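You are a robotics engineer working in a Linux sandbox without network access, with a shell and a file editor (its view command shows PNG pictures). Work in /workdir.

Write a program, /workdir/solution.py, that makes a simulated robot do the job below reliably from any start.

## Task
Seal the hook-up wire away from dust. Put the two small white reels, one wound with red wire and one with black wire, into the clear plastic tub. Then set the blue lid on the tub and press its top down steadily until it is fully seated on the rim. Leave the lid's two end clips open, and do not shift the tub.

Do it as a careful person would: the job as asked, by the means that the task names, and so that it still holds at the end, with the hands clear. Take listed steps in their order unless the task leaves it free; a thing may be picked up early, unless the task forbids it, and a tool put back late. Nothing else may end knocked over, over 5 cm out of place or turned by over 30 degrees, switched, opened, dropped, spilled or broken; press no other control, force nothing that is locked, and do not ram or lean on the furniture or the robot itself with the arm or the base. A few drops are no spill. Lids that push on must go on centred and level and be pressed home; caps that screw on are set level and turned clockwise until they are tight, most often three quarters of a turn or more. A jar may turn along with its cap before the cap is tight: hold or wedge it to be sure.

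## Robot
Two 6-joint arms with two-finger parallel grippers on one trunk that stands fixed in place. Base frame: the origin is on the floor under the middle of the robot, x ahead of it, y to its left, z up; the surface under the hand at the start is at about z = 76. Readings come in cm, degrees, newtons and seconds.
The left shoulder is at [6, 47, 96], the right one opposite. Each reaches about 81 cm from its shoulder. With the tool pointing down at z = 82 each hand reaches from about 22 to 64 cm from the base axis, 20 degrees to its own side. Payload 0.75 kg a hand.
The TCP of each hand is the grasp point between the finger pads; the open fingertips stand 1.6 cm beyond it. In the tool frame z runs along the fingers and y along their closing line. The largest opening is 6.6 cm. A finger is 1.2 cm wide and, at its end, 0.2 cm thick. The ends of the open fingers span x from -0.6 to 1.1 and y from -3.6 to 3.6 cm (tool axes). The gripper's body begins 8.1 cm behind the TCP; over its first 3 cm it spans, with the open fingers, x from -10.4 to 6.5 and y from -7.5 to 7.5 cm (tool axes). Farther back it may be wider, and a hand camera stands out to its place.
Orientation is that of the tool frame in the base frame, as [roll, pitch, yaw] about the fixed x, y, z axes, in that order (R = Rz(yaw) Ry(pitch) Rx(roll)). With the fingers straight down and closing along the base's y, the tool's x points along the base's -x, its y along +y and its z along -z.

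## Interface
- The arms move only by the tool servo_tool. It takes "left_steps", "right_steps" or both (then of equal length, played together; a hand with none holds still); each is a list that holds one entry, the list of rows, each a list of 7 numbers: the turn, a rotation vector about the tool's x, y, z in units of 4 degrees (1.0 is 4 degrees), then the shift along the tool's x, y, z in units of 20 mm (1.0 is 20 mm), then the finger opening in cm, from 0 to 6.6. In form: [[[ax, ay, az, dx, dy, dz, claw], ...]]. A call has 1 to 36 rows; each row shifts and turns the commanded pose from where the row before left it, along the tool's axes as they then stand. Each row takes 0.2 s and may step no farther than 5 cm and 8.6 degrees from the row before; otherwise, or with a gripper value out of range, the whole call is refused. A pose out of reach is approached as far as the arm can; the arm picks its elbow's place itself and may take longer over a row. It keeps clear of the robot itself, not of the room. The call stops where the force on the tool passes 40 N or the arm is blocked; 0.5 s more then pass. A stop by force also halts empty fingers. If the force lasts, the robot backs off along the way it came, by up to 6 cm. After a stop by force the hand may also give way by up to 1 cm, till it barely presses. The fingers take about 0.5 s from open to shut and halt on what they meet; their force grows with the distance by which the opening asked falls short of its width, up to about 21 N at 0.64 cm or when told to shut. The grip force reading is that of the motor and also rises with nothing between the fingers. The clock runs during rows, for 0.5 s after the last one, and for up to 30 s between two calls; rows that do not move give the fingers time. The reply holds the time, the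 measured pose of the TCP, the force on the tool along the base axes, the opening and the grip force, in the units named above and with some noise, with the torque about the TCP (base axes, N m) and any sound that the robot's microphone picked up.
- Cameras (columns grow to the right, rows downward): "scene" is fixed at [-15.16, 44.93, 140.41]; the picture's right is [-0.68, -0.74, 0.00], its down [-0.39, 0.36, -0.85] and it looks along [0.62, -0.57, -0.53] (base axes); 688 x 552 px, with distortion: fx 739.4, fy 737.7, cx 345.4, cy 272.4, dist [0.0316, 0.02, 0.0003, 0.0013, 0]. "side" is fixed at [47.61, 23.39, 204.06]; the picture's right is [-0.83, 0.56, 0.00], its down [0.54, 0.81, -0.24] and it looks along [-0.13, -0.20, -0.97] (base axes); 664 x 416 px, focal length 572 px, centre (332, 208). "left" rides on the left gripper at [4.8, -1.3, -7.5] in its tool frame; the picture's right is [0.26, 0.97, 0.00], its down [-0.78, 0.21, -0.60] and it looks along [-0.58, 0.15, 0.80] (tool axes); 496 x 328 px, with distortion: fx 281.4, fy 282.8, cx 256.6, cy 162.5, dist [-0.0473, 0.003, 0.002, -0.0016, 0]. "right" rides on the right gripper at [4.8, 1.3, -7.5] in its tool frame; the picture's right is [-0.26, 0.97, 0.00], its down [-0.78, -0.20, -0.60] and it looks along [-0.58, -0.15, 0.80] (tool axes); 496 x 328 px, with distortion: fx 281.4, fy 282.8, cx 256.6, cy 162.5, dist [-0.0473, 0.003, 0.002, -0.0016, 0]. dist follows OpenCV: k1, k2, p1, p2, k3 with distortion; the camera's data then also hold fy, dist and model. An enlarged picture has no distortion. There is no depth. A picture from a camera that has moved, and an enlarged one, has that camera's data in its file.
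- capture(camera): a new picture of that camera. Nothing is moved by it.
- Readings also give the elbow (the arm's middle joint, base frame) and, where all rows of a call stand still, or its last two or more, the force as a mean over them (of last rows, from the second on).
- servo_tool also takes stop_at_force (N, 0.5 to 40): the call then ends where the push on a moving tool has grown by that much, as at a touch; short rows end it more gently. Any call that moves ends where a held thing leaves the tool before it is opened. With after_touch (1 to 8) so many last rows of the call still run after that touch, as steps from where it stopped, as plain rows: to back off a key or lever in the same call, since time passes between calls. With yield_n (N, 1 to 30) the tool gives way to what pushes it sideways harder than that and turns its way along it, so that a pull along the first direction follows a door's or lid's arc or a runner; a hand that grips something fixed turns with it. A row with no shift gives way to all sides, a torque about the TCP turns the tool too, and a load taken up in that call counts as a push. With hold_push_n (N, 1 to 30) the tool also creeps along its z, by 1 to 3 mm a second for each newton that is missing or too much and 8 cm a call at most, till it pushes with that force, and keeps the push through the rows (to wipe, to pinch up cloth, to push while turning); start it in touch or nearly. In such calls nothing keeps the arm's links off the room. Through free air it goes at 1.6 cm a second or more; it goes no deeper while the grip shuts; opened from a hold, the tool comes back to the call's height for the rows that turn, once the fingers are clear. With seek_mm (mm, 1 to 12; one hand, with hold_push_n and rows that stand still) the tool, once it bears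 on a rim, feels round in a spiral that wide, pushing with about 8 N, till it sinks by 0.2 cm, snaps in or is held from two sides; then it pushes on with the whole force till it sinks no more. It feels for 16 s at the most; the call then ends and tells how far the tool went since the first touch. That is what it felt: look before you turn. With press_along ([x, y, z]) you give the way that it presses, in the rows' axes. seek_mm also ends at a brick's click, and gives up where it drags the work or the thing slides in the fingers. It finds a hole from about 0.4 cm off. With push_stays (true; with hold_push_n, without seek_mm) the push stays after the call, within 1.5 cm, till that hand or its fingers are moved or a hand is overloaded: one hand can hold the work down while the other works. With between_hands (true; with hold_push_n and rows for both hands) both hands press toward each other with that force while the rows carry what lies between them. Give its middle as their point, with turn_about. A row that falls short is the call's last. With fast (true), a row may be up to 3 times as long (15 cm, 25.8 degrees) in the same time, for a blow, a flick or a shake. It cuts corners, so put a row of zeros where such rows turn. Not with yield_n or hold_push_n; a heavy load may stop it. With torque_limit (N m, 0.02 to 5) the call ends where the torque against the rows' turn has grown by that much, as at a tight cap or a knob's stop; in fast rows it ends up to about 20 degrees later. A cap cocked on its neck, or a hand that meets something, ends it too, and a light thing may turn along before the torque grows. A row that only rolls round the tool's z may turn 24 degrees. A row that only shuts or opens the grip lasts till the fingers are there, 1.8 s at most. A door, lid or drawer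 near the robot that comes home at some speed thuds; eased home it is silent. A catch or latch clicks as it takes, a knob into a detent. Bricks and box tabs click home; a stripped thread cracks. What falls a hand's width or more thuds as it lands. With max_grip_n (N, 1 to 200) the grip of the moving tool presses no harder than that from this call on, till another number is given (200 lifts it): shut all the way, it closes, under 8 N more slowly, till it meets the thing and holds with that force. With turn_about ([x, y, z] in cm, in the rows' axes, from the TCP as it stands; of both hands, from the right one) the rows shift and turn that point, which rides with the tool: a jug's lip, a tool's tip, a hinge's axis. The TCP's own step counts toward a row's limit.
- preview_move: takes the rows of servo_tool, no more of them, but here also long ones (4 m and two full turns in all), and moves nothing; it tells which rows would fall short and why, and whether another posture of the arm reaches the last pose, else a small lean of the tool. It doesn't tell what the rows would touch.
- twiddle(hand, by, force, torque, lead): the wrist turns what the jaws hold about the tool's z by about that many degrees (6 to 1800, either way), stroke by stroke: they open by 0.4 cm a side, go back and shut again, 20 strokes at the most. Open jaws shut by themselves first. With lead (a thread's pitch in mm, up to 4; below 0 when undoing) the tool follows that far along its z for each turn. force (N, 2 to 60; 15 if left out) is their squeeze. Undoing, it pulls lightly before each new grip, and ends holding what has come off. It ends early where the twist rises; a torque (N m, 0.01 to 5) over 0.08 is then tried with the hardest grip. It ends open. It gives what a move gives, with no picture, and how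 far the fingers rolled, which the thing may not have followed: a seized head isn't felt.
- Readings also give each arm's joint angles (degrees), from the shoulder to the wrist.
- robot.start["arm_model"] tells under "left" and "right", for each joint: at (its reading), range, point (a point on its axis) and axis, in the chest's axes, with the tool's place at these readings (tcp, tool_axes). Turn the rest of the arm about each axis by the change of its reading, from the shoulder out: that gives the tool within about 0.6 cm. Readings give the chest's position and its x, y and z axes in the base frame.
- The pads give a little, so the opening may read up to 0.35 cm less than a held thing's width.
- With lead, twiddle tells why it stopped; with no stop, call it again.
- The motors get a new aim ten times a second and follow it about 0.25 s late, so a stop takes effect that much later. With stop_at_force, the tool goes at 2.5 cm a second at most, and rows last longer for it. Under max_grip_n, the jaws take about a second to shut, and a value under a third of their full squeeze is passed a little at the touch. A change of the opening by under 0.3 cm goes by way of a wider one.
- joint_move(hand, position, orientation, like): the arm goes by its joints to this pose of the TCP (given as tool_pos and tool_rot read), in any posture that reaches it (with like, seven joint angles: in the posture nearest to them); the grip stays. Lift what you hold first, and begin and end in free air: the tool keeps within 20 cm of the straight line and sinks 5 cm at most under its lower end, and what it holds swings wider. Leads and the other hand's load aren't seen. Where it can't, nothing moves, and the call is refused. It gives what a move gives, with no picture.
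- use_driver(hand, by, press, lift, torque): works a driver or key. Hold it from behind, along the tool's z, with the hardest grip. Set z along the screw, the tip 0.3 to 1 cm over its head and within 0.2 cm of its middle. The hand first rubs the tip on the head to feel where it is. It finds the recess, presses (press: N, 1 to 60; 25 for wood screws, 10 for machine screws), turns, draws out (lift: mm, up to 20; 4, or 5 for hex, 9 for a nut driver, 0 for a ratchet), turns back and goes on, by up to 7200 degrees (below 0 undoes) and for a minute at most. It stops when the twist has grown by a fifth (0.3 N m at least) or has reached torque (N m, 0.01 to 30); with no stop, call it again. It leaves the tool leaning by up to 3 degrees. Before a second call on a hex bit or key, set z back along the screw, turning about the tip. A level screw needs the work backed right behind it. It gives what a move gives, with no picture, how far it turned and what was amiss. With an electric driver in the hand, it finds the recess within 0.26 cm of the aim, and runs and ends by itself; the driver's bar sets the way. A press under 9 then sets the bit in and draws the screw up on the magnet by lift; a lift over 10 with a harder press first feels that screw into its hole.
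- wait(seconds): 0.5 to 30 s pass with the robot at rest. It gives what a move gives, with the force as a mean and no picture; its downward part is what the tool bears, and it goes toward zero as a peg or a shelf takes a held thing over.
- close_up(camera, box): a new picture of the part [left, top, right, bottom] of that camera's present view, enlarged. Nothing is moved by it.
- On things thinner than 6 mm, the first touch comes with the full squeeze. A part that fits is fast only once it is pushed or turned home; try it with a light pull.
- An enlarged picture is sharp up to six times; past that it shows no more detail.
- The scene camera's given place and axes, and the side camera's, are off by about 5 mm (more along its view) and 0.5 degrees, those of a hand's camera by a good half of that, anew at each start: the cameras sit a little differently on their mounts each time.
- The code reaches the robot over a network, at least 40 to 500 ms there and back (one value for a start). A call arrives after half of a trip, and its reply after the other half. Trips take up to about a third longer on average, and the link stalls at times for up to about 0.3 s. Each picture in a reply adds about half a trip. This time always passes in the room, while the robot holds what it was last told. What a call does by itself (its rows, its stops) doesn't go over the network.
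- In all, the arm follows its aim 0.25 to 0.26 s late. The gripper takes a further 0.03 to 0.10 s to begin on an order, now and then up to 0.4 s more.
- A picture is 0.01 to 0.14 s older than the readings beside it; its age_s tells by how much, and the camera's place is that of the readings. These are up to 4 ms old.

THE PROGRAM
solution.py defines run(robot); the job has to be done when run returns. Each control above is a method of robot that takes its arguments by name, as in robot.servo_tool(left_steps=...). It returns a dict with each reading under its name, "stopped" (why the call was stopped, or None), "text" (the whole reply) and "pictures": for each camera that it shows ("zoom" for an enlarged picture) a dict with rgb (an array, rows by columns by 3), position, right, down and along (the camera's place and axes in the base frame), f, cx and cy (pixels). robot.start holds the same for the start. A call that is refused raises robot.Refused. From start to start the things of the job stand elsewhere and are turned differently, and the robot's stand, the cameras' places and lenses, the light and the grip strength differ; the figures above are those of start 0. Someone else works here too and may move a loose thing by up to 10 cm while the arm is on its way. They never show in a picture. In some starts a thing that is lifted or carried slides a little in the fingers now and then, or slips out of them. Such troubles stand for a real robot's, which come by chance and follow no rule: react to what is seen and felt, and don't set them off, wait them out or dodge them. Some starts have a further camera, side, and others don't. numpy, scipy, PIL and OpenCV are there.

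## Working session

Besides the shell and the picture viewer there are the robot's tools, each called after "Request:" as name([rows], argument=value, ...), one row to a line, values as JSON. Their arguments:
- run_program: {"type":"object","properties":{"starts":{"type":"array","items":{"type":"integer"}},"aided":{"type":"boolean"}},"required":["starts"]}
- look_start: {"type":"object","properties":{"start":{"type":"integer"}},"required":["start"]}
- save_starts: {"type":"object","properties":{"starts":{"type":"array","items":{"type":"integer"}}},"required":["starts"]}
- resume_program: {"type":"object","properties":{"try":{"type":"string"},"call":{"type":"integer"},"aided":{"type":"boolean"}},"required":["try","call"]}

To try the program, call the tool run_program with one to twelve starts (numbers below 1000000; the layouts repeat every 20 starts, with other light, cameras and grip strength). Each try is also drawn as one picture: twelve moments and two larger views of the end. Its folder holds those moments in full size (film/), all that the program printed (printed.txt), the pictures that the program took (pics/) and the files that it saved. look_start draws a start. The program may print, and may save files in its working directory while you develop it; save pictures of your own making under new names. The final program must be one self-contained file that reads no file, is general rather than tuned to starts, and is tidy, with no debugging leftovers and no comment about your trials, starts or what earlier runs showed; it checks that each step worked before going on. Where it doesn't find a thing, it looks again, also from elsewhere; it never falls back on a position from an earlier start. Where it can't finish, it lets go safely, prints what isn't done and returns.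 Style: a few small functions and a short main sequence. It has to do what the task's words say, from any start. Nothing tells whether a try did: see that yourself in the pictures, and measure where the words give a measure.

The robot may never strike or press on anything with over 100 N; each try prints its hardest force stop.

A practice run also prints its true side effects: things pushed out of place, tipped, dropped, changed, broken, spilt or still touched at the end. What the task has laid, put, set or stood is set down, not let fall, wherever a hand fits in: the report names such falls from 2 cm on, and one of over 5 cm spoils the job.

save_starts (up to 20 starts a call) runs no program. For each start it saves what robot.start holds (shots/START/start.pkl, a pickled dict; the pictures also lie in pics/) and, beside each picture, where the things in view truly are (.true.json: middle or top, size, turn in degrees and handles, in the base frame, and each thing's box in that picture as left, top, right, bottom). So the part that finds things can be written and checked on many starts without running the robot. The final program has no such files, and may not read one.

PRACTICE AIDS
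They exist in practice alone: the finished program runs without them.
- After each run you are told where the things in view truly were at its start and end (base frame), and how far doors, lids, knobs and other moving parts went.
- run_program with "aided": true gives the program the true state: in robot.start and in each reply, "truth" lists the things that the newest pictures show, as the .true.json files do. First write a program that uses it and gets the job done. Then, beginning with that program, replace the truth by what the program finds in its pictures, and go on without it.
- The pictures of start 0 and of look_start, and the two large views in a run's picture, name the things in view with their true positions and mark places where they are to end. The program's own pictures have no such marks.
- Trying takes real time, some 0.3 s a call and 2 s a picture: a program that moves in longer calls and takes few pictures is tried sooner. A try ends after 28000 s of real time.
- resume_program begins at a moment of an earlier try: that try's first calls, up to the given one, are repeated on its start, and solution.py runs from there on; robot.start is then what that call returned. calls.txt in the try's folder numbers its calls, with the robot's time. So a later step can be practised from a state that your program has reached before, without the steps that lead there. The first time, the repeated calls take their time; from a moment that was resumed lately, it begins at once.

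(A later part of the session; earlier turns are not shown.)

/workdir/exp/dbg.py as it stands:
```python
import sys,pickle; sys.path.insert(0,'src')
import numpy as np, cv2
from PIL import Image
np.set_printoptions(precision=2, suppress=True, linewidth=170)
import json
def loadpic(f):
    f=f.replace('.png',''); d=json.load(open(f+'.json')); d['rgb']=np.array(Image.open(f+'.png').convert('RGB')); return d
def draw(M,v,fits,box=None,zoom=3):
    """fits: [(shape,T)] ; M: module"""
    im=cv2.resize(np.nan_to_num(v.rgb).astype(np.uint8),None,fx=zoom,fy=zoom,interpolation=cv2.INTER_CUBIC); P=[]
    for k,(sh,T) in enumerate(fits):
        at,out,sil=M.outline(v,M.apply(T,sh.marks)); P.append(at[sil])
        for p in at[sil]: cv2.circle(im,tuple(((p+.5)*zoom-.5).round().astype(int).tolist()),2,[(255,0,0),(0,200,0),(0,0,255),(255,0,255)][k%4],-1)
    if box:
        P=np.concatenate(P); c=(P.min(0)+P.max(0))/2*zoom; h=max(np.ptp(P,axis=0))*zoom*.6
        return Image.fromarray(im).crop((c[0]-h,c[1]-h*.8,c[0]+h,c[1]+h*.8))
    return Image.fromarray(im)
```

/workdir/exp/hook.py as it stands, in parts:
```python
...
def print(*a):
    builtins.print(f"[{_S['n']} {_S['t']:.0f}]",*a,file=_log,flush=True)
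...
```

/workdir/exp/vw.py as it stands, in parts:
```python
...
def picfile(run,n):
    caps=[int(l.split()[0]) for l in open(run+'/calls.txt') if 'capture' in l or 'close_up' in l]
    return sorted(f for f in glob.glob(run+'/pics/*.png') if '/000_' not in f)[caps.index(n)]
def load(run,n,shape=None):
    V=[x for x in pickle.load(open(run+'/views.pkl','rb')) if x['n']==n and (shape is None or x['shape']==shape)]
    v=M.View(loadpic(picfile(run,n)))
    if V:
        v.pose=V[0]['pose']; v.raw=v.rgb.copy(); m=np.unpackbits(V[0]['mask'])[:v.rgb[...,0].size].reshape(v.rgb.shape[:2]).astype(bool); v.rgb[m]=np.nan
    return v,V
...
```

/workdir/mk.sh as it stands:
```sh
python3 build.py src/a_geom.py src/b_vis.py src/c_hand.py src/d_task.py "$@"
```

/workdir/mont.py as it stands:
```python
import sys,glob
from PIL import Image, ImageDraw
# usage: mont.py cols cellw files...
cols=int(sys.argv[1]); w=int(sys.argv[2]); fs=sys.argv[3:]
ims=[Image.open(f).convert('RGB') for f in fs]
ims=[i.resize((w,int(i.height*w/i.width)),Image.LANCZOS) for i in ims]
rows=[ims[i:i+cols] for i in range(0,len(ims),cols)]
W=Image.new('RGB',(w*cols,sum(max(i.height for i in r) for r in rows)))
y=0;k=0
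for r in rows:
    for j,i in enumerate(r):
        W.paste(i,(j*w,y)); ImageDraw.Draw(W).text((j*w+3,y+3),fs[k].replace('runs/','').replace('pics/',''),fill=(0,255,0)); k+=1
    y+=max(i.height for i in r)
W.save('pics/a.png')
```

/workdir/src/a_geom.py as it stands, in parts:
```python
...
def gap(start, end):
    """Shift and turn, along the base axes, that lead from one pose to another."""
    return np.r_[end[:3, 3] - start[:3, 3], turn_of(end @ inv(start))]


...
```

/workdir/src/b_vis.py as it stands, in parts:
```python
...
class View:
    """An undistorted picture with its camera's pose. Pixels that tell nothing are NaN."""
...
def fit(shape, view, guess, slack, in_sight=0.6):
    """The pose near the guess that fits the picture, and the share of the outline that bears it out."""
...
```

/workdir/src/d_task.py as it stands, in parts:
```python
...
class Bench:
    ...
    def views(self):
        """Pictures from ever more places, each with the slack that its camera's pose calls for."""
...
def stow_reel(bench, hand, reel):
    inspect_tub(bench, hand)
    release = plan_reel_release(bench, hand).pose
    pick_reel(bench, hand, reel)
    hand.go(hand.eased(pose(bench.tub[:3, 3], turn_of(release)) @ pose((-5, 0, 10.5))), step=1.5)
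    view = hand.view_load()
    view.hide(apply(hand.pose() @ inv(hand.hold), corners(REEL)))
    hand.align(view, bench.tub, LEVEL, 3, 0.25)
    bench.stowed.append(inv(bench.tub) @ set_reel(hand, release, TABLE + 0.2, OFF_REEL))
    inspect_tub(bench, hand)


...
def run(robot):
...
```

```bash
cd /workdir && cat runs/025_start208/pics/156_left.json | cut -c1-200; cat > exp/lv.py <<'E'
from vw import *
from multiprocessing import Pool
def job(run):
    out=[]
    try: A=pickle.load(open(run+'/views.pkl','rb'))
    except Exception: return out
    for x in A:
        if x['shape']=='tub' and x['slack']==M.LEVEL and x['in_sight']==.25:
            v=M.View(loadpic(picfile(run,x['n']))); v.pose=x['pose']; m=np.unpackbits(x['mask'])[:v.rgb[...,0].size].reshape(v.rgb.shape[:2]).astype(bool); v.rgb[m]=np.nan
            h=x['hints'][0]; R=[M.fit(M.TUBS,v,h,(3,3,1,a,a,a),.25) for a in (.3,.6,1,2,5)]
            out.append(f"{run[5:]:14} {x['n']:3} "+' '.join(f'{s:.2f}' for T,s in R)+' | '+' '.join(f'{np.linalg.norm(M.gap(R[-1][0],T)[:3]):.2f}' for T,s in R[:-1])+f' {M.gap(h,R[2][0]).round(1)}')
    return out
with Pool(8) as p:
    for o in p.map(job,sorted(glob.glob('runs/02[0-4]_*'))):
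        for l in o: print(l)
E
python3 exp/lv.py
```

```text
{"position": [51.84, 57.04, 98.64], "right": [-0.8636, 0.504, -0.0109], "down": [0.3926, 0.6862, 0.6124], "along": [0.3162, 0.5246, -0.7905], "f": 281.4, "cx": 256.6, "cy": 162.5, "fy": 282.8, "dist":
022_start57    117 1.00 1.00 1.00 1.00 1.00 | 0.00 0.01 0.01 0.00 [-0.   0.  -0.2 -0.1 -0.1 -0. ]
022_start57    152 1.00 1.00 1.00 1.00 1.00 | 0.02 0.01 0.01 0.00 [0.4 0.7 0.1 0.5 0.2 1. ]
023_start25     68 0.98 1.00 1.00 1.00 1.00 | 0.02 0.00 0.01 0.00 [ 0.1 -0.3 -0.  -0.6 -0.1 -0.3]
023_start25    102 1.00 1.00 1.00 0.98 0.98 | 0.01 0.01 0.01 0.01 [ 0.4  0.2  0.1 -0.3 -0.4  0.4]
023_start47     91 0.98 1.00 1.00 1.00 1.00 | 0.02 0.01 0.01 0.00 [-0.  -0.   0.1 -0.3 -0.  -0.2]
023_start47    125 0.98 0.98 0.98 0.98 0.98 | 0.01 0.01 0.01 0.00 [ 0.1 -0.1 -0.  -0.4  0.3 -0.1]
024_start41     41 0.91 0.96 1.00 0.97 0.97 | 0.04 0.03 0.02 0.01 [-0.1 -0.3  0.3 -0.7 -1.1 -0.8]
024_start41     77 0.95 0.97 0.95 0.97 0.95 | 0.04 0.02 0.00 0.00 [-0.2  0.6  0.   0.4  0.8  0.6]
024_start42     55 0.91 0.91 0.91 0.91 0.89 | 0.04 0.03 0.02 0.00 [-0.  -0.1  0.  -0.2  0.4 -0.2]
024_start42    103 0.96 0.96 0.98 0.98 0.98 | 0.19 0.14 0.05 0.01 [ 0.2  0.1 -0.1  1.4 -0.7  0.4]
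024_start43     55 1.00 1.00 1.00 1.00 1.00 | 0.02 0.01 0.00 0.00 [ 0.1  0.1  0.   0.1 -0.6  0.2]
024_start43     90 1.00 1.00 1.00 1.00 1.00 | 0.02 0.01 0.00 0.00 [-0.   0.1 -0.1  0.3  0.6  0. ]
024_start48     23 1.00 1.00 1.00 1.00 0.98 | 0.01 0.01 0.00 0.00 [-0.1  0.   0.1  0.1 -0.   0.3]
024_start48     57 0.95 0.98 0.98 0.98 1.00 | 0.07 0.04 0.03 0.01 [ 0.7 -0.8  0.3 -1.4 -1.5 -0.9]
024_start49     23 0.96 0.96 0.96 0.96 0.98 | 0.01 0.01 0.01 0.01 [ 0.  -0.1  0.1 -0.4  0.  -0. ]
024_start49     58 0.98 0.98 0.98 0.98 0.98 | 0.03 0.02 0.01 0.00 [ 0.  -0.5  0.3 -0.9  0.3 -0.3]
024_start54     54 0.98 0.96 0.96 0.96 0.96 | 0.03 0.01 0.01 0.00 [ 0.2 -0.  -0.2 -1.   0.2 -0.4]
024_start54     89 1.00 1.00 1.00 1.00 1.00 | 0.03 0.01 0.01 0.00 [ 0.2 -0.8 -0.5 -0.6  0.3 -0.3]
024_start55     54 1.00 1.00 1.00 1.00 1.00 | 0.04 0.01 0.01 0.01 [-0.1 -0.1  0.  -0.1  0.8  0.1]
024_start55     87 0.97 0.97 0.98 0.98 0.98 | 0.01 0.01 0.00 0.00 [-0.3 -0.2 -0.3 -0.1  0.4 -0.1]
024_start58     42 1.00 1.00 1.00 1.00 1.00 | 0.01 0.01 0.00 0.00 [ 0.1 -0.1  0.1 -0.2 -1.3  0.2]
024_start58     76 0.98 0.98 1.00 1.00 1.00 | 0.01 0.00 0.00 0.01 [ 0.2  0.   0.2 -0.  -0.8  0.4]
```

```bash
cd /workdir && sed -i 's/hand.align(view, bench.tub, LEVEL, 3, 0.25)/hand.align(view, bench.tub, LOOSE, 3, 0.25)/' src/d_task.py && sh mk.sh && diff solution.py exp/sol_v1.py
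```

```text
723c723
<     hand.align(view, bench.tub, LOOSE, 3, 0.25)
---
>     hand.align(view, bench.tub, LEVEL, 3, 0.25)
```

Request:
run_program(starts=[210,211,212,213,214,215,216,217,218,219])

```text
start 210: the program ran to its end; ended at 260 s after 150 calls; force stops 0; side effects: none; picture: runs/026_start210/film.png
truly, at the start (base frame, cm): red wire reel middle [42.5, -21.9, 77.2], turned -91.0 degrees; spares tub middle [47.8, 2.0, 79.0], turned 99.0 degrees; black wire reel middle [41.7, 17.9, 77.2], turned -93.0 degrees; right lid clip middle [32.0, -4.5, 76.7], turned to 99.9 degrees (shut 0.0, open 100.0); left lid clip middle [32.0, 14.5, 76.7], turned to 99.9 degrees (shut 0.0, open 100.0); tub lid middle [32.0, 5.0, 76.3], turned -90.0 degrees; fourth propeller nut middle [55.5, 42.8, 86.9], turned -90.0 degrees; transmitter bind button middle [62.4, 15.7, 80.2], slid to -0.0 (shut 0.0, open 0.2); sponge middle [57.5, 2.5, 76.9]; fourth motor middle [55.5, 42.8, 83.4], turned to 0.0 degrees (shut 0.0, open 360.0); red arming switch middle [63.6, 27.9, 81.4], turned to -22.0 degrees (shut -22.0, open 22.0); yaw stick middle [68.1, 15.9, 82.3], turned to 0.0 degrees (shut -26.0, open 26.0)
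truly, at the end (base frame, cm): red wire reel middle [50.7, -2.9, 77.4], turned -55.0 degrees; spares tub middle [47.9, 1.8, 79.0], turned 99.0 degrees; black wire reel middle [48.7, 2.2, 77.4], turned -43.0 degrees; fourth propeller nut middle [55.5, 42.8, 86.9], turned -90.0 degrees; fourth motor middle [55.5, 42.8, 83.4], turned to 0.0 degrees (shut 0.0, open 360.0); left lid clip middle [46.4, 11.2, 82.3], turned to 100.0 degrees (shut 0.0, open 100.0); right lid clip middle [49.5, -7.5, 82.3], turned to 100.0 degrees (shut 0.0, open 100.0); red arming switch middle [63.6, 27.9, 81.4], turned to -22.0 degrees (shut -22.0, open 22.0); steel parts dish middle [62.5, -34.0, 78.1], turned -90.0 degrees
truly, parts that move: right lid clip turns from 0 (shut) to 100 (open) degrees: 99.9 at the start, 99.9 to 100 on the way, 100 at the end; left lid clip turns from 0 (shut) to 100 (open) degrees: 99.9 at the start, 98.1 to 100 on the way, 100 at the end; transmitter bind button slides from 0 (shut) to 2 (open) mm: -0 at the start, -0 to -0 on the way, -0 at the end; fourth motor turns from 0 (shut) to 360 (open) degrees: 0 at the start, 0 to 0 on the way, 0 at the end; red arming switch turns from -22 (shut) to 22 (open) degrees: -22 at the start, -22 to -22 on the way, -22 at the end; yaw stick turns from -26 (shut) to 26 (open) degrees: 0 at the start, 0 to 0 on the way, 0 at the end; transmitter power switch turns from -22 (shut) to 22 (open) degrees: -22 at the start, -22 to -22 on the way, -22 at the end; throttle stick turns from -26 (shut) to 26 (open) degrees: -26 at the start, -26 to -26 on the way, -26 at the end

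start 211: the program ran to its end; ended at 296 s after 149 calls; force stops 0; side effects: none; picture: runs/026_start211/film.png
truly, at the start (base frame, cm): red wire reel middle [34.3, -17.9, 77.2], turned -63.0 degrees; spares tub middle [47.3, -9.4, 79.0], turned 77.0 degrees; black wire reel middle [47.4, 10.5, 77.2], turned -114.0 degrees; left lid clip middle [32.0, 4.5, 76.7], turned to 99.9 degrees (shut 0.0, open 100.0); tub lid middle [32.0, -5.0, 76.3], turned -90.0 degrees; right lid clip middle [32.0, -14.5, 76.7], turned to 99.9 degrees (shut 0.0, open 100.0); transmitter bind button middle [62.4, 5.7, 80.2], slid to -0.0 (shut 0.0, open 0.2); fourth propeller nut middle [55.5, 32.8, 86.9], turned -90.0 degrees; red arming switch middle [63.6, 17.9, 81.4], turned to -22.0 degrees (shut -22.0, open 22.0); sponge middle [57.5, -7.5, 76.9]; fourth motor middle [55.5, 32.8, 83.4], turned to 0.0 degrees (shut 0.0, open 360.0); yaw stick middle [68.1, 5.9, 82.3], turned to 0.0 degrees (shut -26.0, open 26.0); transmitter power switch middle [68.3, 10.9, 81.4], turned to -22.0 degrees (shut -22.0, open 22.0); throttle stick middle [68.1, 16.0, 81.9], turned to -26.0 degrees (shut -26.0, open 26.0); radio transmitter middle [71.9, 10.4, 78.3], turned -98.0 degrees
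truly, at the end (base frame, cm): red wire reel middle [47.4, -10.5, 77.4], turned -175.0 degrees; spares tub middle [47.4, -9.0, 79.0], turned 78.0 degrees; black wire reel middle [48.8, -3.8, 77.4], turned -149.0 degrees; right lid clip middle [45.4, -18.2, 82.3], turned to 100.0 degrees (shut 0.0, open 100.0); fourth propeller nut middle [55.5, 32.8, 86.9], turned -90.0 degrees; fourth motor middle [55.5, 32.8, 83.4], turned to 0.0 degrees (shut 0.0, open 360.0); tub lid middle [47.4, -8.9, 81.9], turned -102.0 degrees; radio module middle [61.9, 49.5, 84.4], turned -40.0 degrees; steel washer middle [60.5, -43.4, 77.5], turned -90.0 degrees; steel washer middle [61.7, -46.4, 77.5], turned -90.0 degrees; steel parts dish middle [62.5, -44.0, 78.1], turned -90.0 degrees
truly, parts that move: left lid clip turns from 0 (shut) to 100 (open) degrees: 99.9 at the start, 99.9 to 100 on the way, 100 at the end; right lid clip turns from 0 (shut) to 100 (open) degrees: 99.9 at the start, 98 to 100 on the way, 100 at the end; transmitter bind button slides from 0 (shut) to 2 (open) mm: -0 at the start, -0 to -0 on the way, -0 at the end; red arming switch turns from -22 (shut) to 22 (open) degrees: -22 at the start, -22 to -22 on the way, -22 at the end; fourth motor turns from 0 (shut) to 360 (open) degrees: 0 at the start, 0 to 0 on the way, 0 at the end; yaw stick turns from -26 (shut) to 26 (open) degrees: 0 at the start, 0 to 0 on the way, 0 at the end; transmitter power switch turns from -22 (shut) to 22 (open) degrees: -22 at the start, -22 to -22 on the way, -22 at the end; throttle stick turns from -26 (shut) to 26 (open) degrees: -26 at the start, -26 to -26 on the way, -26 at the end

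start 212: the program ran to its end; ended at 302 s after 150 calls; force stops 0; side effects: none; picture: runs/026_start212/film.png
truly, at the start (base frame, cm): red wire reel middle [38.2, -18.6, 77.2], turned -150.0 degrees; spares tub middle [45.0, 5.0, 79.0], turned -90.0 degrees; black wire reel middle [42.1, 16.8, 77.2], turned -5.0 degrees; right lid clip middle [32.0, -4.5, 76.7], turned to 99.9 degrees (shut 0.0, open 100.0); left lid clip middle [32.0, 14.5, 76.7], turned to 99.9 degrees (shut 0.0, open 100.0); tub lid middle [32.0, 5.0, 76.3], turned -90.0 degrees; transmitter bind button middle [62.4, 15.7, 80.2], slid to -0.0 (shut 0.0, open 0.2); fourth propeller nut middle [55.5, 42.8, 86.9], turned -90.0 degrees; red arming switch middle [63.6, 27.9, 81.4], turned to -22.0 degrees (shut -22.0, open 22.0); sponge middle [57.5, 2.5, 76.9]; fourth motor middle [55.5, 42.8, 83.4], turned to 0.0 degrees (shut 0.0, open 360.0); yaw stick middle [68.1, 15.9, 82.3], turned to 0.0 degrees (shut -26.0, open 26.0); transmitter power switch middle [68.3, 21.0, 81.4], turned to -22.0 degrees (shut -22.0, open 22.0); throttle stick middle [68.1, 26.0, 81.9], turned to -26.0 degrees (shut -26.0, open 26.0); radio transmitter middle [71.9, 20.5, 78.3], turned -98.0 degrees; steel washer middle [60.5, -33.4, 77.5], turned -90.0 degrees
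truly, at the end (base frame, cm): red wire reel middle [45.3, -0.6, 77.4], turned -146.0 degrees; spares tub middle [45.3, 4.6, 79.0], turned -90.0 degrees; black wire reel middle [46.3, 6.0, 77.4], turned 85.0 degrees; fourth propeller nut middle [55.5, 42.8, 86.9], turned -90.0 degrees; fourth motor middle [55.5, 42.8, 83.4], turned to 0.0 degrees (shut 0.0, open 360.0); left lid clip middle [45.2, 14.0, 82.3], turned to 100.0 degrees (shut 0.0, open 100.0); right lid clip middle [45.4, -4.9, 82.3], turned to 100.0 degrees (shut 0.0, open 100.0); tub lid middle [45.3, 4.6, 81.9], turned -89.0 degrees; steel washer middle [60.5, -33.4, 77.5], turned -90.0 degrees; steel washer middle [61.7, -36.4, 77.5], turned -90.0 degrees; red arming switch middle [63.6, 27.9, 81.4], turned to -22.0 degrees (shut -22.0, open 22.0); steel parts dish middle [62.5, -34.0, 78.1], turned -90.0 degrees; steel washer middle [63.7, -31.8, 77.5], turned -90.0 degrees
truly, parts that move: right lid clip turns from 0 (shut) to 100 (open) degrees: 99.9 at the start, 99.9 to 100 on the way, 100 at the end; left lid clip turns from 0 (shut) to 100 (open) degrees: 99.9 at the start, 98 to 100 on the way, 100 at the end; transmitter bind button slides from 0 (shut) to 2 (open) mm: -0 at the start, -0 to -0 on the way, -0 at the end; red arming switch turns from -22 (shut) to 22 (open) degrees: -22 at the start, -22 to -22 on the way, -22 at the end; fourth motor turns from 0 (shut) to 360 (open) degrees: 0 at the start, 0 to 0 on the way, 0 at the end; yaw stick turns from -26 (shut) to 26 (open) degrees: 0 at the start, 0 to 0 on the way, 0 at the end; transmitter power switch turns from -22 (shut) to 22 (open) degrees: -22 at the start, -22 to -22 on the way, -22 at the end; throttle stick turns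 from -26 (shut) to 26 (open) degrees: -26 at the start, -26 to -26 on the way, -26 at the end

start 213: the program ran to its end; ended at 288 s after 166 calls; force stops 0; side effects: none; picture: runs/026_start213/film.png
truly, at the start (base frame, cm): red wire reel middle [35.8, -14.5, 77.2], turned 49.0 degrees; spares tub middle [48.2, 7.2, 79.0], turned -95.0 degrees; black wire reel middle [43.0, 22.3, 77.2], turned -80.0 degrees; left lid clip middle [37.0, 19.5, 76.7], turned to 99.9 degrees (shut 0.0, open 100.0); right lid clip middle [37.0, 0.5, 76.7], turned to 99.9 degrees (shut 0.0, open 100.0); tub lid middle [37.0, 10.0, 76.3], turned -90.0 degrees; transmitter bind button middle [67.4, 20.7, 80.2], slid to -0.0 (shut 0.0, open 0.2); sponge middle [62.5, 7.5, 76.9]; fourth propeller nut middle [60.5, 47.8, 86.9], turned -90.0 degrees; red arming switch middle [68.6, 32.9, 81.4], turned to -22.0 degrees (shut -22.0, open 22.0); fourth motor middle [60.5, 47.8, 83.4], turned to 0.0 degrees (shut 0.0, open 360.0); yaw stick middle [73.1, 20.9, 82.3], turned to 0.0 degrees (shut -26.0, open 26.0); transmitter power switch middle [73.3, 26.0, 81.4], turned to -22.0 degrees (shut -22.0, open 22.0); throttle stick middle [73.1, 31.0, 81.9], turned to -26.0 degrees (shut -26.0, open 26.0); radio transmitter middle [76.9, 25.5, 78.3], turned -98.0 degrees
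truly, at the end (base frame, cm): red wire reel middle [49.7, 8.2, 77.4], turned 75.0 degrees; spares tub middle [48.6, 6.9, 79.0], turned -94.0 degrees; black wire reel middle [50.0, 1.9, 77.4], turned 13.0 degrees; left lid clip middle [49.2, 16.4, 82.3], turned to 100.0 degrees (shut 0.0, open 100.0); fourth propeller nut middle [60.5, 47.8, 86.9], turned -90.0 degrees; fourth motor middle [60.5, 47.8, 83.4], turned to 0.0 degrees (shut 0.0, open 360.0); tub lid middle [48.6, 6.9, 82.0], turned -94.0 degrees; right lid clip middle [48.0, -2.5, 82.3], turned to 100.0 degrees (shut 0.0, open 100.0)
truly, parts that move: left lid clip turns from 0 (shut) to 100 (open) degrees: 99.9 at the start, 98 to 100 on the way, 100 at the end; right lid clip turns from 0 (shut) to 100 (open) degrees: 99.9 at the start, 99.9 to 100 on the way, 100 at the end; transmitter bind button slides from 0 (shut) to 2 (open) mm: -0 at the start, -0 to -0 on the way, -0 at the end; red arming switch turns from -22 (shut) to 22 (open) degrees: -22 at the start, -22 to -22 on the way, -22 at the end; fourth motor turns from 0 (shut) to 360 (open) degrees: 0 at the start, 0 to 0 on the way, 0 at the end; yaw stick turns from -26 (shut) to 26 (open) degrees: 0 at the start, 0 to 0 on the way, 0 at the end; transmitter power switch turns from -22 (shut) to 22 (open) degrees: -22 at the start, -22 to -22 on the way, -22 at the end; throttle stick turns from -26 (shut) to 26 (open) degrees: -26 at the start, -26 to -26 on the way, -26 at the end
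stow_reels: the reel is not where it was

start 214: the program ran to its end; ended at 313 s after 169 calls; force stops 0; side effects: none; picture: runs/026_start214/film.png
truly, at the start (base frame, cm): red wire reel middle [41.0, -15.6, 77.2], turned -107.0 degrees; spares tub middle [52.0, -6.2, 79.0], turned 96.0 degrees; black wire reel middle [51.4, 16.8, 77.2], turned 146.0 degrees; right lid clip middle [37.0, -9.5, 76.7], turned to 99.9 degrees (shut 0.0, open 100.0); left lid clip middle [37.0, 9.5, 76.7], turned to 99.9 degrees (shut 0.0, open 100.0); tub lid middle [37.0, 0.0, 76.3], turned -90.0 degrees; sponge middle [62.5, -2.5, 76.9]; transmitter bind button middle [67.4, 10.7, 80.2], slid to -0.0 (shut 0.0, open 0.2); fourth propeller nut middle [60.5, 37.8, 86.9], turned -90.0 degrees; red arming switch middle [68.6, 22.9, 81.4], turned to -22.0 degrees (shut -22.0, open 22.0); steel parts dish middle [67.5, -39.0, 78.1], turned -90.0 degrees; fourth motor middle [60.5, 37.8, 83.4], turned to 0.0 degrees (shut 0.0, open 360.0); yaw stick middle [73.1, 10.9, 82.3], turned to 0.0 degrees (shut -26.0, open 26.0)
truly, at the end (base frame, cm): red wire reel middle [54.0, -7.3, 77.4], turned -133.0 degrees; spares tub middle [51.9, -5.8, 79.0], turned 97.0 degrees; black wire reel middle [52.8, -0.5, 77.4], turned -178.0 degrees; fourth propeller nut middle [60.5, 37.8, 86.9], turned -90.0 degrees; right lid clip middle [53.0, -15.2, 82.3], turned to 100.0 degrees (shut 0.0, open 100.0); fourth motor middle [60.5, 37.8, 83.4], turned to 0.0 degrees (shut 0.0, open 360.0); tub lid middle [51.9, -5.8, 82.0], turned -83.0 degrees
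truly, parts that move: right lid clip turns from 0 (shut) to 100 (open) degrees: 99.9 at the start, 98 to 100 on the way, 100 at the end; left lid clip turns from 0 (shut) to 100 (open) degrees: 99.9 at the start, 99.9 to 100 on the way, 100 at the end; transmitter bind button slides from 0 (shut) to 2 (open) mm: -0 at the start, -0 to -0 on the way, -0 at the end; red arming switch turns from -22 (shut) to 22 (open) degrees: -22 at the start, -22 to -22 on the way, -22 at the end; fourth motor turns from 0 (shut) to 360 (open) degrees: 0 at the start, 0 to 0 on the way, 0 at the end; yaw stick turns from -26 (shut) to 26 (open) degrees: 0 at the start, 0 to 0 on the way, 0 at the end; transmitter power switch turns from -22 (shut) to 22 (open) degrees: -22 at the start, -22 to -22 on the way, -22 at the end; throttle stick turns from -26 (shut) to 26 (open) degrees: -26 at the start, -26 to -26 on the way, -26 at the end
stow_reels: the reel is not where it was

start 215: the program ran to its end; ended at 305 s after 152 calls; force stops 0; side effects: none; picture: runs/026_start215/film.png
truly, at the start (base frame, cm): red wire reel middle [42.5, -20.6, 77.2], turned 117.0 degrees; spares tub middle [45.3, 10.2, 79.0], turned -105.0 degrees; black wire reel middle [32.4, 16.1, 77.2], turned -60.0 degrees; right lid clip middle [32.0, -9.5, 76.7], turned to 99.9 degrees (shut 0.0, open 100.0); tub lid middle [32.0, 0.0, 76.3], turned -90.0 degrees; left lid clip middle [32.0, 9.5, 76.7], turned to 99.9 degrees (shut 0.0, open 100.0); sponge middle [57.5, -2.5, 76.9]; transmitter bind button middle [62.4, 10.7, 80.2], slid to -0.0 (shut 0.0, open 0.2); fourth propeller nut middle [55.5, 37.8, 86.9], turned -90.0 degrees; fourth motor middle [55.5, 37.8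, 83.4], turned to 0.0 degrees (shut 0.0, open 360.0); green power board middle [70.0, -5.0, 76.2], turned -84.0 degrees; yaw stick middle [68.1, 10.9, 82.3], turned to 0.0 degrees (shut -26.0, open 26.0)
truly, at the end (base frame, cm): red wire reel middle [45.9, 13.8, 77.4], turned 71.0 degrees; spares tub middle [45.1, 9.8, 79.0], turned -105.0 degrees; black wire reel middle [44.3, 7.2, 77.4], turned -16.0 degrees; fourth propeller nut middle [55.5, 37.8, 86.9], turned -90.0 degrees; fourth motor middle [55.5, 37.8, 83.4], turned to 0.0 degrees (shut 0.0, open 360.0); left lid clip middle [47.6, 18.9, 82.3], turned to 100.0 degrees (shut 0.0, open 100.0); tub lid middle [45.1, 9.8, 81.9], turned -106.0 degrees; radio module middle [61.9, 54.5, 84.4], turned -40.0 degrees; red arming switch middle [63.6, 22.9, 81.4], turned to -22.0 degrees (shut -22.0, open 22.0); steel parts dish middle [62.5, -39.0, 78.1], turned -90.0 degrees; right lid clip middle [42.5, 0.7, 82.3], turned to 100.0 degrees (shut 0.0, open 100.0); jumper pins middle [63.6, 39.9, 76.1], turned -40.0 degrees
truly, parts that move: right lid clip turns from 0 (shut) to 100 (open) degrees: 99.9 at the start, 99.9 to 100 on the way, 100 at the end; left lid clip turns from 0 (shut) to 100 (open) degrees: 99.9 at the start, 98 to 100 on the way, 100 at the end; transmitter bind button slides from 0 (shut) to 2 (open) mm: -0 at the start, -0 to -0 on the way, -0 at the end; fourth motor turns from 0 (shut) to 360 (open) degrees: 0 at the start, 0 to 0 on the way, 0 at the end; yaw stick turns from -26 (shut) to 26 (open) degrees: 0 at the start, 0 to 0 on the way, 0 at the end; red arming switch turns from -22 (shut) to 22 (open) degrees: -22 at the start, -22 to -22 on the way, -22 at the end; transmitter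 power switch turns from -22 (shut) to 22 (open) degrees: -22 at the start, -22 to -22 on the way, -22 at the end; throttle stick turns from -26 (shut) to 26 (open) degrees: -26 at the start, -26 to -26 on the way, -26 at the end

start 216: the program ran to its end; ended at 343 s after 167 calls; force stops 0; side effects: none; picture: runs/026_start216/film.png
truly, at the start (base frame, cm): red wire reel middle [46.3, -19.0, 77.2], turned -109.0 degrees; spares tub middle [44.2, 8.5, 79.0], turned 76.0 degrees; black wire reel middle [32.2, 18.4, 77.2], turned 152.0 degrees; right lid clip middle [32.0, -4.5, 76.7], turned to 99.9 degrees (shut 0.0, open 100.0); tub lid middle [32.0, 5.0, 76.3], turned -90.0 degrees; left lid clip middle [32.0, 14.5, 76.7], turned to 99.9 degrees (shut 0.0, open 100.0); sponge middle [57.5, 2.5, 76.9]; transmitter bind button middle [62.4, 15.7, 80.2], slid to -0.0 (shut 0.0, open 0.2); green power board middle [70.0, 0.0, 76.2], turned -84.0 degrees; red arming switch middle [63.6, 27.9, 81.4], turned to -22.0 degrees (shut -22.0, open 22.0); yaw stick middle [68.1, 15.9, 82.3], turned to 0.0 degrees (shut -26.0, open 26.0)
truly, at the end (base frame, cm): red wire reel middle [44.1, 10.7, 77.4], turned -120.0 degrees; spares tub middle [44.0, 8.4, 79.0], turned 76.0 degrees; black wire reel middle [43.6, 5.4, 77.4], turned -131.0 degrees; fourth propeller nut middle [55.5, 42.8, 86.9], turned -90.0 degrees; left lid clip middle [46.3, 17.6, 82.3], turned to 100.0 degrees (shut 0.0, open 100.0); fourth motor middle [55.5, 42.8, 83.4], turned to 0.0 degrees (shut 0.0, open 360.0); tub lid middle [44.0, 8.4, 82.0], turned -104.0 degrees; red arming switch middle [63.6, 27.9, 81.4], turned to -22.0 degrees (shut -22.0,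 open 22.0); right lid clip middle [41.7, -0.8, 82.3], turned to 100.0 degrees (shut 0.0, open 100.0); steel parts dish middle [62.5, -34.0, 78.1], turned -90.0 degrees
truly, parts that move: right lid clip turns from 0 (shut) to 100 (open) degrees: 99.9 at the start, 99.9 to 100 on the way, 100 at the end; left lid clip turns from 0 (shut) to 100 (open) degrees: 99.9 at the start, 98.1 to 100 on the way, 100 at the end; transmitter bind button slides from 0 (shut) to 2 (open) mm: -0 at the start, -0 to -0 on the way, -0 at the end; red arming switch turns from -22 (shut) to 22 (open) degrees: -22 at the start, -22 to -22 on the way, -22 at the end; yaw stick turns from -26 (shut) to 26 (open) degrees: 0 at the start, 0 to 0 on the way, 0 at the end; transmitter power switch turns from -22 (shut) to 22 (open) degrees: -22 at the start, -22 to -22 on the way, -22 at the end; throttle stick turns from -26 (shut) to 26 (open) degrees: -26 at the start, -26 to -26 on the way, -26 at the end; fourth motor turns from 0 (shut) to 360 (open) degrees: 0 at the start, 0 to 0 on the way, 0 at the end
stow_reels: the reel is not where it was

start 217: the program ran to its end; ended at 400 s after 188 calls; force stops 0; side effects: none; picture: runs/026_start217/film.png
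truly, at the start (base frame, cm): red wire reel middle [42.2, -18.4, 77.2], turned -98.0 degrees; spares tub middle [45.0, 5.0, 79.0], turned -90.0 degrees; black wire reel middle [34.4, 17.9, 77.2], turned -171.0 degrees; left lid clip middle [32.0, 14.5, 76.7], turned to 99.9 degrees (shut 0.0, open 100.0); right lid clip middle [32.0, -4.5, 76.7], turned to 99.9 degrees (shut 0.0, open 100.0); tub lid middle [32.0, 5.0, 76.3], turned -90.0 degrees; sponge middle [57.5, 2.5, 76.9]; transmitter bind button middle [62.4, 15.7, 80.2], slid to -0.0 (shut 0.0, open 0.2); red arming switch middle [63.6, 27.9, 81.4], turned to -22.0 degrees (shut -22.0, open 22.0); yaw stick middle [68.1, 15.9, 82.3], turned to 0.0 degrees (shut -26.0, open 26.0); fourth motor middle [55.5, 42.8, 83.4], turned to 0.0 degrees (shut 0.0, open 360.0); transmitter power switch middle [68.3, 21.0, 81.4], turned to -22.0 degrees (shut -22.0, open 22.0); throttle stick middle [68.1, 26.0, 81.9], turned to -26.0 degrees (shut -26.0, open 26.0); radio transmitter middle [71.9, 20.5, 78.3], turned -98.0 degrees; steel parts dish middle [62.5, -34.0, 78.1], turned -90.0 degrees
truly, at the end (base frame, cm): red wire reel middle [46.3, 6.4, 77.4], turned -100.0 degrees; spares tub middle [45.0, 4.8, 79.0], turned -90.0 degrees; black wire reel middle [46.6, -0.2, 77.4], turned -74.0 degrees; left lid clip middle [45.0, 14.3, 82.3], turned to 100.0 degrees (shut 0.0, open 100.0); fourth motor middle [55.5, 42.8, 83.4], turned to 0.0 degrees (shut 0.0, open 360.0); right lid clip middle [45.0, -4.6, 82.3], turned to 100.0 degrees (shut 0.0, open 100.0); tub lid middle [45.0, 4.8, 82.0], turned -90.0 degrees; red arming switch middle [63.6, 27.9, 81.4], turned to -22.0 degrees (shut -22.0, open 22.0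); steel parts dish middle [62.5, -34.0, 78.1], turned -90.0 degrees
truly, parts that move: left lid clip turns from 0 (shut) to 100 (open) degrees: 99.9 at the start, 98 to 100 on the way, 100 at the end; right lid clip turns from 0 (shut) to 100 (open) degrees: 99.9 at the start, 99.9 to 100 on the way, 100 at the end; transmitter bind button slides from 0 (shut) to 2 (open) mm: -0 at the start, -0 to -0 on the way, -0 at the end; red arming switch turns from -22 (shut) to 22 (open) degrees: -22 at the start, -22 to -22 on the way, -22 at the end; yaw stick turns from -26 (shut) to 26 (open) degrees: 0 at the start, 0 to 0 on the way, 0 at the end; fourth motor turns from 0 (shut) to 360 (open) degrees: 0 at the start, 0 to 0 on the way, 0 at the end; transmitter power switch turns from -22 (shut) to 22 (open) degrees: -22 at the start, -22 to -22 on the way, -22 at the end; throttle stick turns from -26 (shut) to 26 (open) degrees: -26 at the start, -26 to -26 on the way, -26 at the end
stow_reels: the reel is not where it was
close_tub: stopped in row 11 (left hand): the held thing left the tool; the commanded pose is now the measured one

start 218: the program ran to its end; ended at 231 s after 122 calls; force stops 0; side effects: none; picture: runs/026_start218/film.png
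truly, at the start (base frame, cm): red wire reel middle [36.9, -14.0, 77.2], turned 94.0 degrees; spares tub middle [47.2, 4.9, 79.0], turned -78.0 degrees; black wire reel middle [34.9, 17.7, 77.2], turned -48.0 degrees; right lid clip middle [32.0, -4.5, 76.7], turned to 99.9 degrees (shut 0.0, open 100.0); tub lid middle [32.0, 5.0, 76.3], turned -90.0 degrees; left lid clip middle [32.0, 14.5, 76.7], turned to 99.9 degrees (shut 0.0, open 100.0); sponge middle [57.5, 2.5, 76.9]; transmitter bind button middle [62.4, 15.7, 80.2], slid to -0.0 (shut 0.0, open 0.2); fourth motor middle [55.5, 42.8, 83.4], turned to 0.0 degrees (shut 0.0, open 360.0); red arming switch middle [63.6, 27.9, 81.4], turned to -22.0 degrees (shut -22.0, open 22.0); yaw stick middle [68.1, 15.9, 82.3], turned to 0.0 degrees (shut -26.0, open 26.0); throttle stick middle [68.1, 26.0, 81.9], turned to -26.0 degrees (shut -26.0, open 26.0); transmitter power switch middle [68.3, 21.0, 81.4], turned to -22.0 degrees (shut -22.0, open 22.0); radio transmitter middle [71.9, 20.5, 78.3], turned -98.0 degrees; steel parts dish middle [62.5, -34.0, 78.1], turned -90.0 degrees
truly, at the end (base frame, cm): red wire reel middle [48.6, 4.6, 77.4], turned 173.0 degrees; spares tub middle [47.4, 4.7, 79.0], turned -78.0 degrees; black wire reel middle [49.9, 0.0, 77.4], turned 74.0 degrees; fourth propeller nut middle [55.5, 42.8, 86.9], turned -90.0 degrees; left lid clip middle [45.4, 13.9, 82.3], turned to 100.0 degrees (shut 0.0, open 100.0); fourth motor middle [55.5, 42.8, 83.4], turned to 0.0 degrees (shut 0.0, open 360.0); tub lid middle [47.4, 4.6, 81.9], turned -78.0 degrees; right lid clip middle [49.4, -4.6, 82.3], turned to 100.0 degrees (shut 0.0, open 100.0); steel parts dish middle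 [62.5, -34.0, 78.1], turned -90.0 degrees
truly, parts that move: right lid clip turns from 0 (shut) to 100 (open) degrees: 99.9 at the start, 99.9 to 100 on the way, 100 at the end; left lid clip turns from 0 (shut) to 100 (open) degrees: 99.9 at the start, 98 to 100 on the way, 100 at the end; transmitter bind button slides from 0 (shut) to 2 (open) mm: -0 at the start, -0 to -0 on the way, -0 at the end; fourth motor turns from 0 (shut) to 360 (open) degrees: 0 at the start, 0 to 0 on the way, 0 at the end; red arming switch turns from -22 (shut) to 22 (open) degrees: -22 at the start, -22 to -22 on the way, -22 at the end; yaw stick turns from -26 (shut) to 26 (open) degrees: 0 at the start, 0 to 0 on the way, 0 at the end; throttle stick turns from -26 (shut) to 26 (open) degrees: -26 at the start, -26 to -26 on the way, -26 at the end; transmitter power switch turns from -22 (shut) to 22 (open) degrees: -22 at the start, -22 to -22 on the way, -22 at the end

start 219: the program ran to its end; ended at 282 s after 171 calls; force stops 0; side effects: none; picture: runs/026_start219/film.png
truly, at the start (base frame, cm): red wire reel middle [37.6, -17.2, 77.2], turned 85.0 degrees; spares tub middle [46.4, -5.2, 79.0], turned 89.0 degrees; black wire reel middle [46.1, 7.1, 77.2], turned -168.0 degrees; left lid clip middle [32.0, 4.5, 76.7], turned to 99.9 degrees (shut 0.0, open 100.0); right lid clip middle [32.0, -14.5, 76.7], turned to 99.9 degrees (shut 0.0, open 100.0); tub lid middle [32.0, -5.0, 76.3], turned -90.0 degrees; fourth propeller nut middle [55.5, 32.8, 86.9], turned -90.0 degrees; transmitter bind button middle [62.4, 5.7, 80.2], slid to -0.0 (shut 0.0, open 0.2); fourth motor middle [55.5, 32.8, 83.4], turned to 0.0 degrees (shut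 0.0, open 360.0); red arming switch middle [63.6, 17.9, 81.4], turned to -22.0 degrees (shut -22.0, open 22.0); sponge middle [57.5, -7.5, 76.9]; yaw stick middle [68.1, 5.9, 82.3], turned to 0.0 degrees (shut -26.0, open 26.0); throttle stick middle [68.1, 16.0, 81.9], turned to -26.0 degrees (shut -26.0, open 26.0); transmitter power switch middle [68.3, 11.0, 81.4], turned to -22.0 degrees (shut -22.0, open 22.0); radio transmitter middle [71.9, 10.5, 78.3], turned -98.0 degrees
truly, at the end (base frame, cm): red wire reel middle [46.6, 0.8, 77.4], turned 94.0 degrees; spares tub middle [46.6, -4.7, 79.0], turned 90.0 degrees; black wire reel middle [47.6, -5.6, 77.4], turned -149.0 degrees; fourth propeller nut middle [55.5, 32.8, 86.9], turned -90.0 degrees; fourth motor middle [55.5, 32.8, 83.4], turned to 0.0 degrees (shut 0.0, open 360.0); right lid clip middle [46.4, -14.1, 82.3], turned to 100.0 degrees (shut 0.0, open 100.0); tub lid middle [46.6, -4.6, 81.9], turned -91.0 degrees; left lid clip middle [46.7, 4.8, 82.3], turned to 100.0 degrees (shut 0.0, open 100.0); third motor middle [52.8, 64.5, 83.4], turned to 0.0 degrees (shut 0.0, open 360.0); steel washer middle [61.7, -46.4, 77.5], turned -90.0 degrees; steel parts dish middle [62.5, -44.0, 78.1], turned -90.0 degrees
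truly, parts that move: left lid clip turns from 0 (shut) to 100 (open) degrees: 99.9 at the start, 99.9 to 100 on the way, 100 at the end; right lid clip turns from 0 (shut) to 100 (open) degrees: 99.9 at the start, 98.1 to 100 on the way, 100 at the end; transmitter bind button slides from 0 (shut) to 2 (open) mm: -0 at the start, -0 to -0 on the way, -0 at the end; fourth motor turns from 0 (shut) to 360 (open) degrees: 0 at the start, 0 to 0 on the way, 0 at the end; red arming switch turns from -22 (shut) to 22 (open) degrees: -22 at the start, -22 to -22 on the way, -22 at the end; yaw stick turns from -26 (shut) to 26 (open) degrees: 0 at the start, 0 to 0 on the way, 0 at the end; throttle stick turns from -26 (shut) to 26 (open) degrees: -26 at the start, -26 to -26 on the way, -26 at the end; transmitter power switch turns from -22 (shut) to 22 (open) degrees: -22 at the start, -22 to -22 on the way, -22 at the end
stow_reels: stopped in row 9 (right hand): the held thing left the tool; the commanded pose is now the measured one
```

View /workdir/runs/026_start217/film.png

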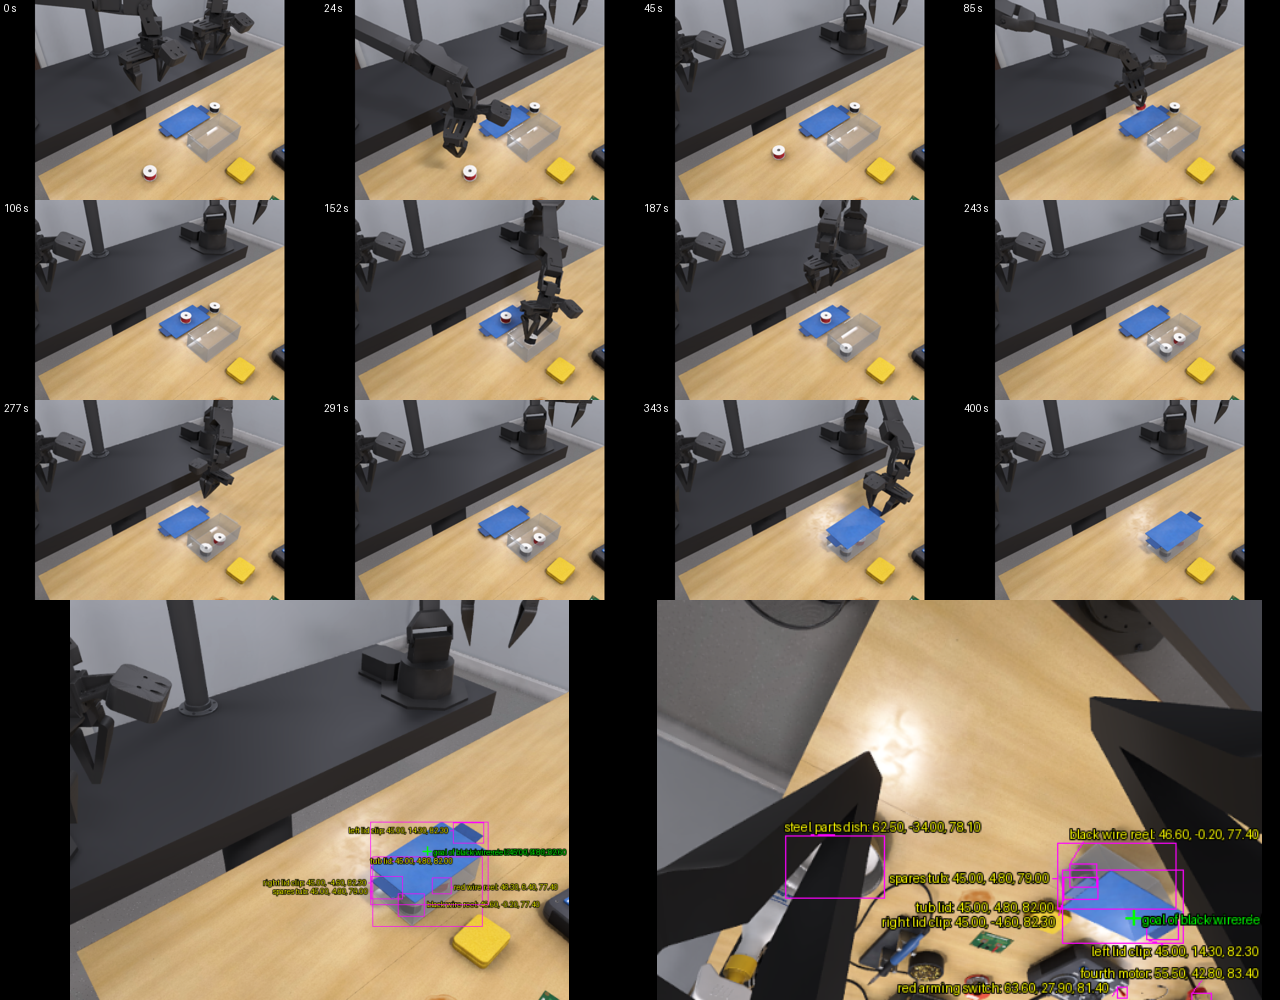

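```bash
cd /workdir && cp solution.py exp/sol_v2.py; grep -l "Not done" runs/02[56]_*/printed.txt
```

```text
(no output)
```

Request:
run_program(starts=[29], aided=true)

```text
start 29: the program ran to its end; ended at 264 s after 156 calls; force stops 0; side effects: none; picture: runs/027_start29/film.png
truly, at the start (base frame, cm): red wire reel middle [38.8, -12.6, 77.2], turned -132.0 degrees; spares tub middle [45.8, 5.7, 79.0], turned -92.0 degrees; black wire reel middle [39.9, 19.7, 77.2], turned 47.0 degrees; right lid clip middle [32.0, -4.5, 76.7], turned to 99.9 degrees (shut 0.0, open 100.0); left lid clip middle [32.0, 14.5, 76.7], turned to 99.9 degrees (shut 0.0, open 100.0); tub lid middle [32.0, 5.0, 76.3], turned -90.0 degrees; transmitter bind button middle [62.4, 15.7, 80.2], slid to -0.0 (shut 0.0, open 0.2); red arming switch middle [63.6, 27.9, 81.4], turned to -22.0 degrees (shut -22.0, open 22.0); fourth motor middle [55.5, 42.8, 83.4], turned to 0.0 degrees (shut 0.0, open 360.0); sponge middle [57.5, 2.5, 76.9]; yaw stick middle [68.1, 15.9, 82.3], turned to 0.0 degrees (shut -26.0, open 26.0); transmitter power switch middle [68.3, 21.0, 81.4], turned to -22.0 degrees (shut -22.0, open 22.0); throttle stick middle [68.1, 26.0, 81.9], turned to -26.0 degrees (shut -26.0, open 26.0); radio transmitter middle [71.9, 20.5, 78.3], turned -98.0 degrees; steel parts dish middle [62.5, -34.0, 78.1], turned -90.0 degrees; green power board middle [70.0, 0.0, 76.2], turned -84.0 degrees
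truly, at the end (base frame, cm): red wire reel middle [45.3, 0.2, 77.4], turned -83.0 degrees; spares tub middle [45.9, 5.6, 79.0], turned -92.0 degrees; black wire reel middle [47.2, 6.6, 77.4], turned 132.0 degrees; fourth motor middle [55.5, 42.8, 83.4], turned to 0.0 degrees (shut 0.0, open 360.0); left lid clip middle [46.2, 15.0, 82.3], turned to 100.0 degrees (shut 0.0, open 100.0); tub lid middle [45.9, 5.5, 81.9], turned -92.0 degrees; red arming switch middle [63.6, 27.9, 81.4], turned to -22.0 degrees (shut -22.0, open 22.0); right lid clip middle [45.6, -4.0, 82.3], turned to 100.0 degrees (shut 0.0, open 100.0); steel parts dish middle [62.5, -34.0, 78.1], turned -90.0 degrees
truly, parts that move: right lid clip turns from 0 (shut) to 100 (open) degrees: 99.9 at the start, 99.9 to 100 on the way, 100 at the end; left lid clip turns from 0 (shut) to 100 (open) degrees: 99.9 at the start, 98 to 100 on the way, 100 at the end; transmitter bind button slides from 0 (shut) to 2 (open) mm: -0 at the start, -0 to -0 on the way, -0 at the end; red arming switch turns from -22 (shut) to 22 (open) degrees: -22 at the start, -22 to -22 on the way, -22 at the end; fourth motor turns from 0 (shut) to 360 (open) degrees: 0 at the start, 0 to 0 on the way, 0 at the end; yaw stick turns from -26 (shut) to 26 (open) degrees: 0 at the start, 0 to 0 on the way, 0 at the end; transmitter power switch turns from -22 (shut) to 22 (open) degrees: -22 at the start, -22 to -22 on the way, -22 at the end; throttle stick turns from -26 (shut) to 26 (open) degrees: -26 at the start, -26 to -26 on the way, -26 at the end
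stow_reels: the reel is not where it was
close_tub: stopped in row 10 (left hand): the held thing left the tool; the commanded pose is now the measured one
```

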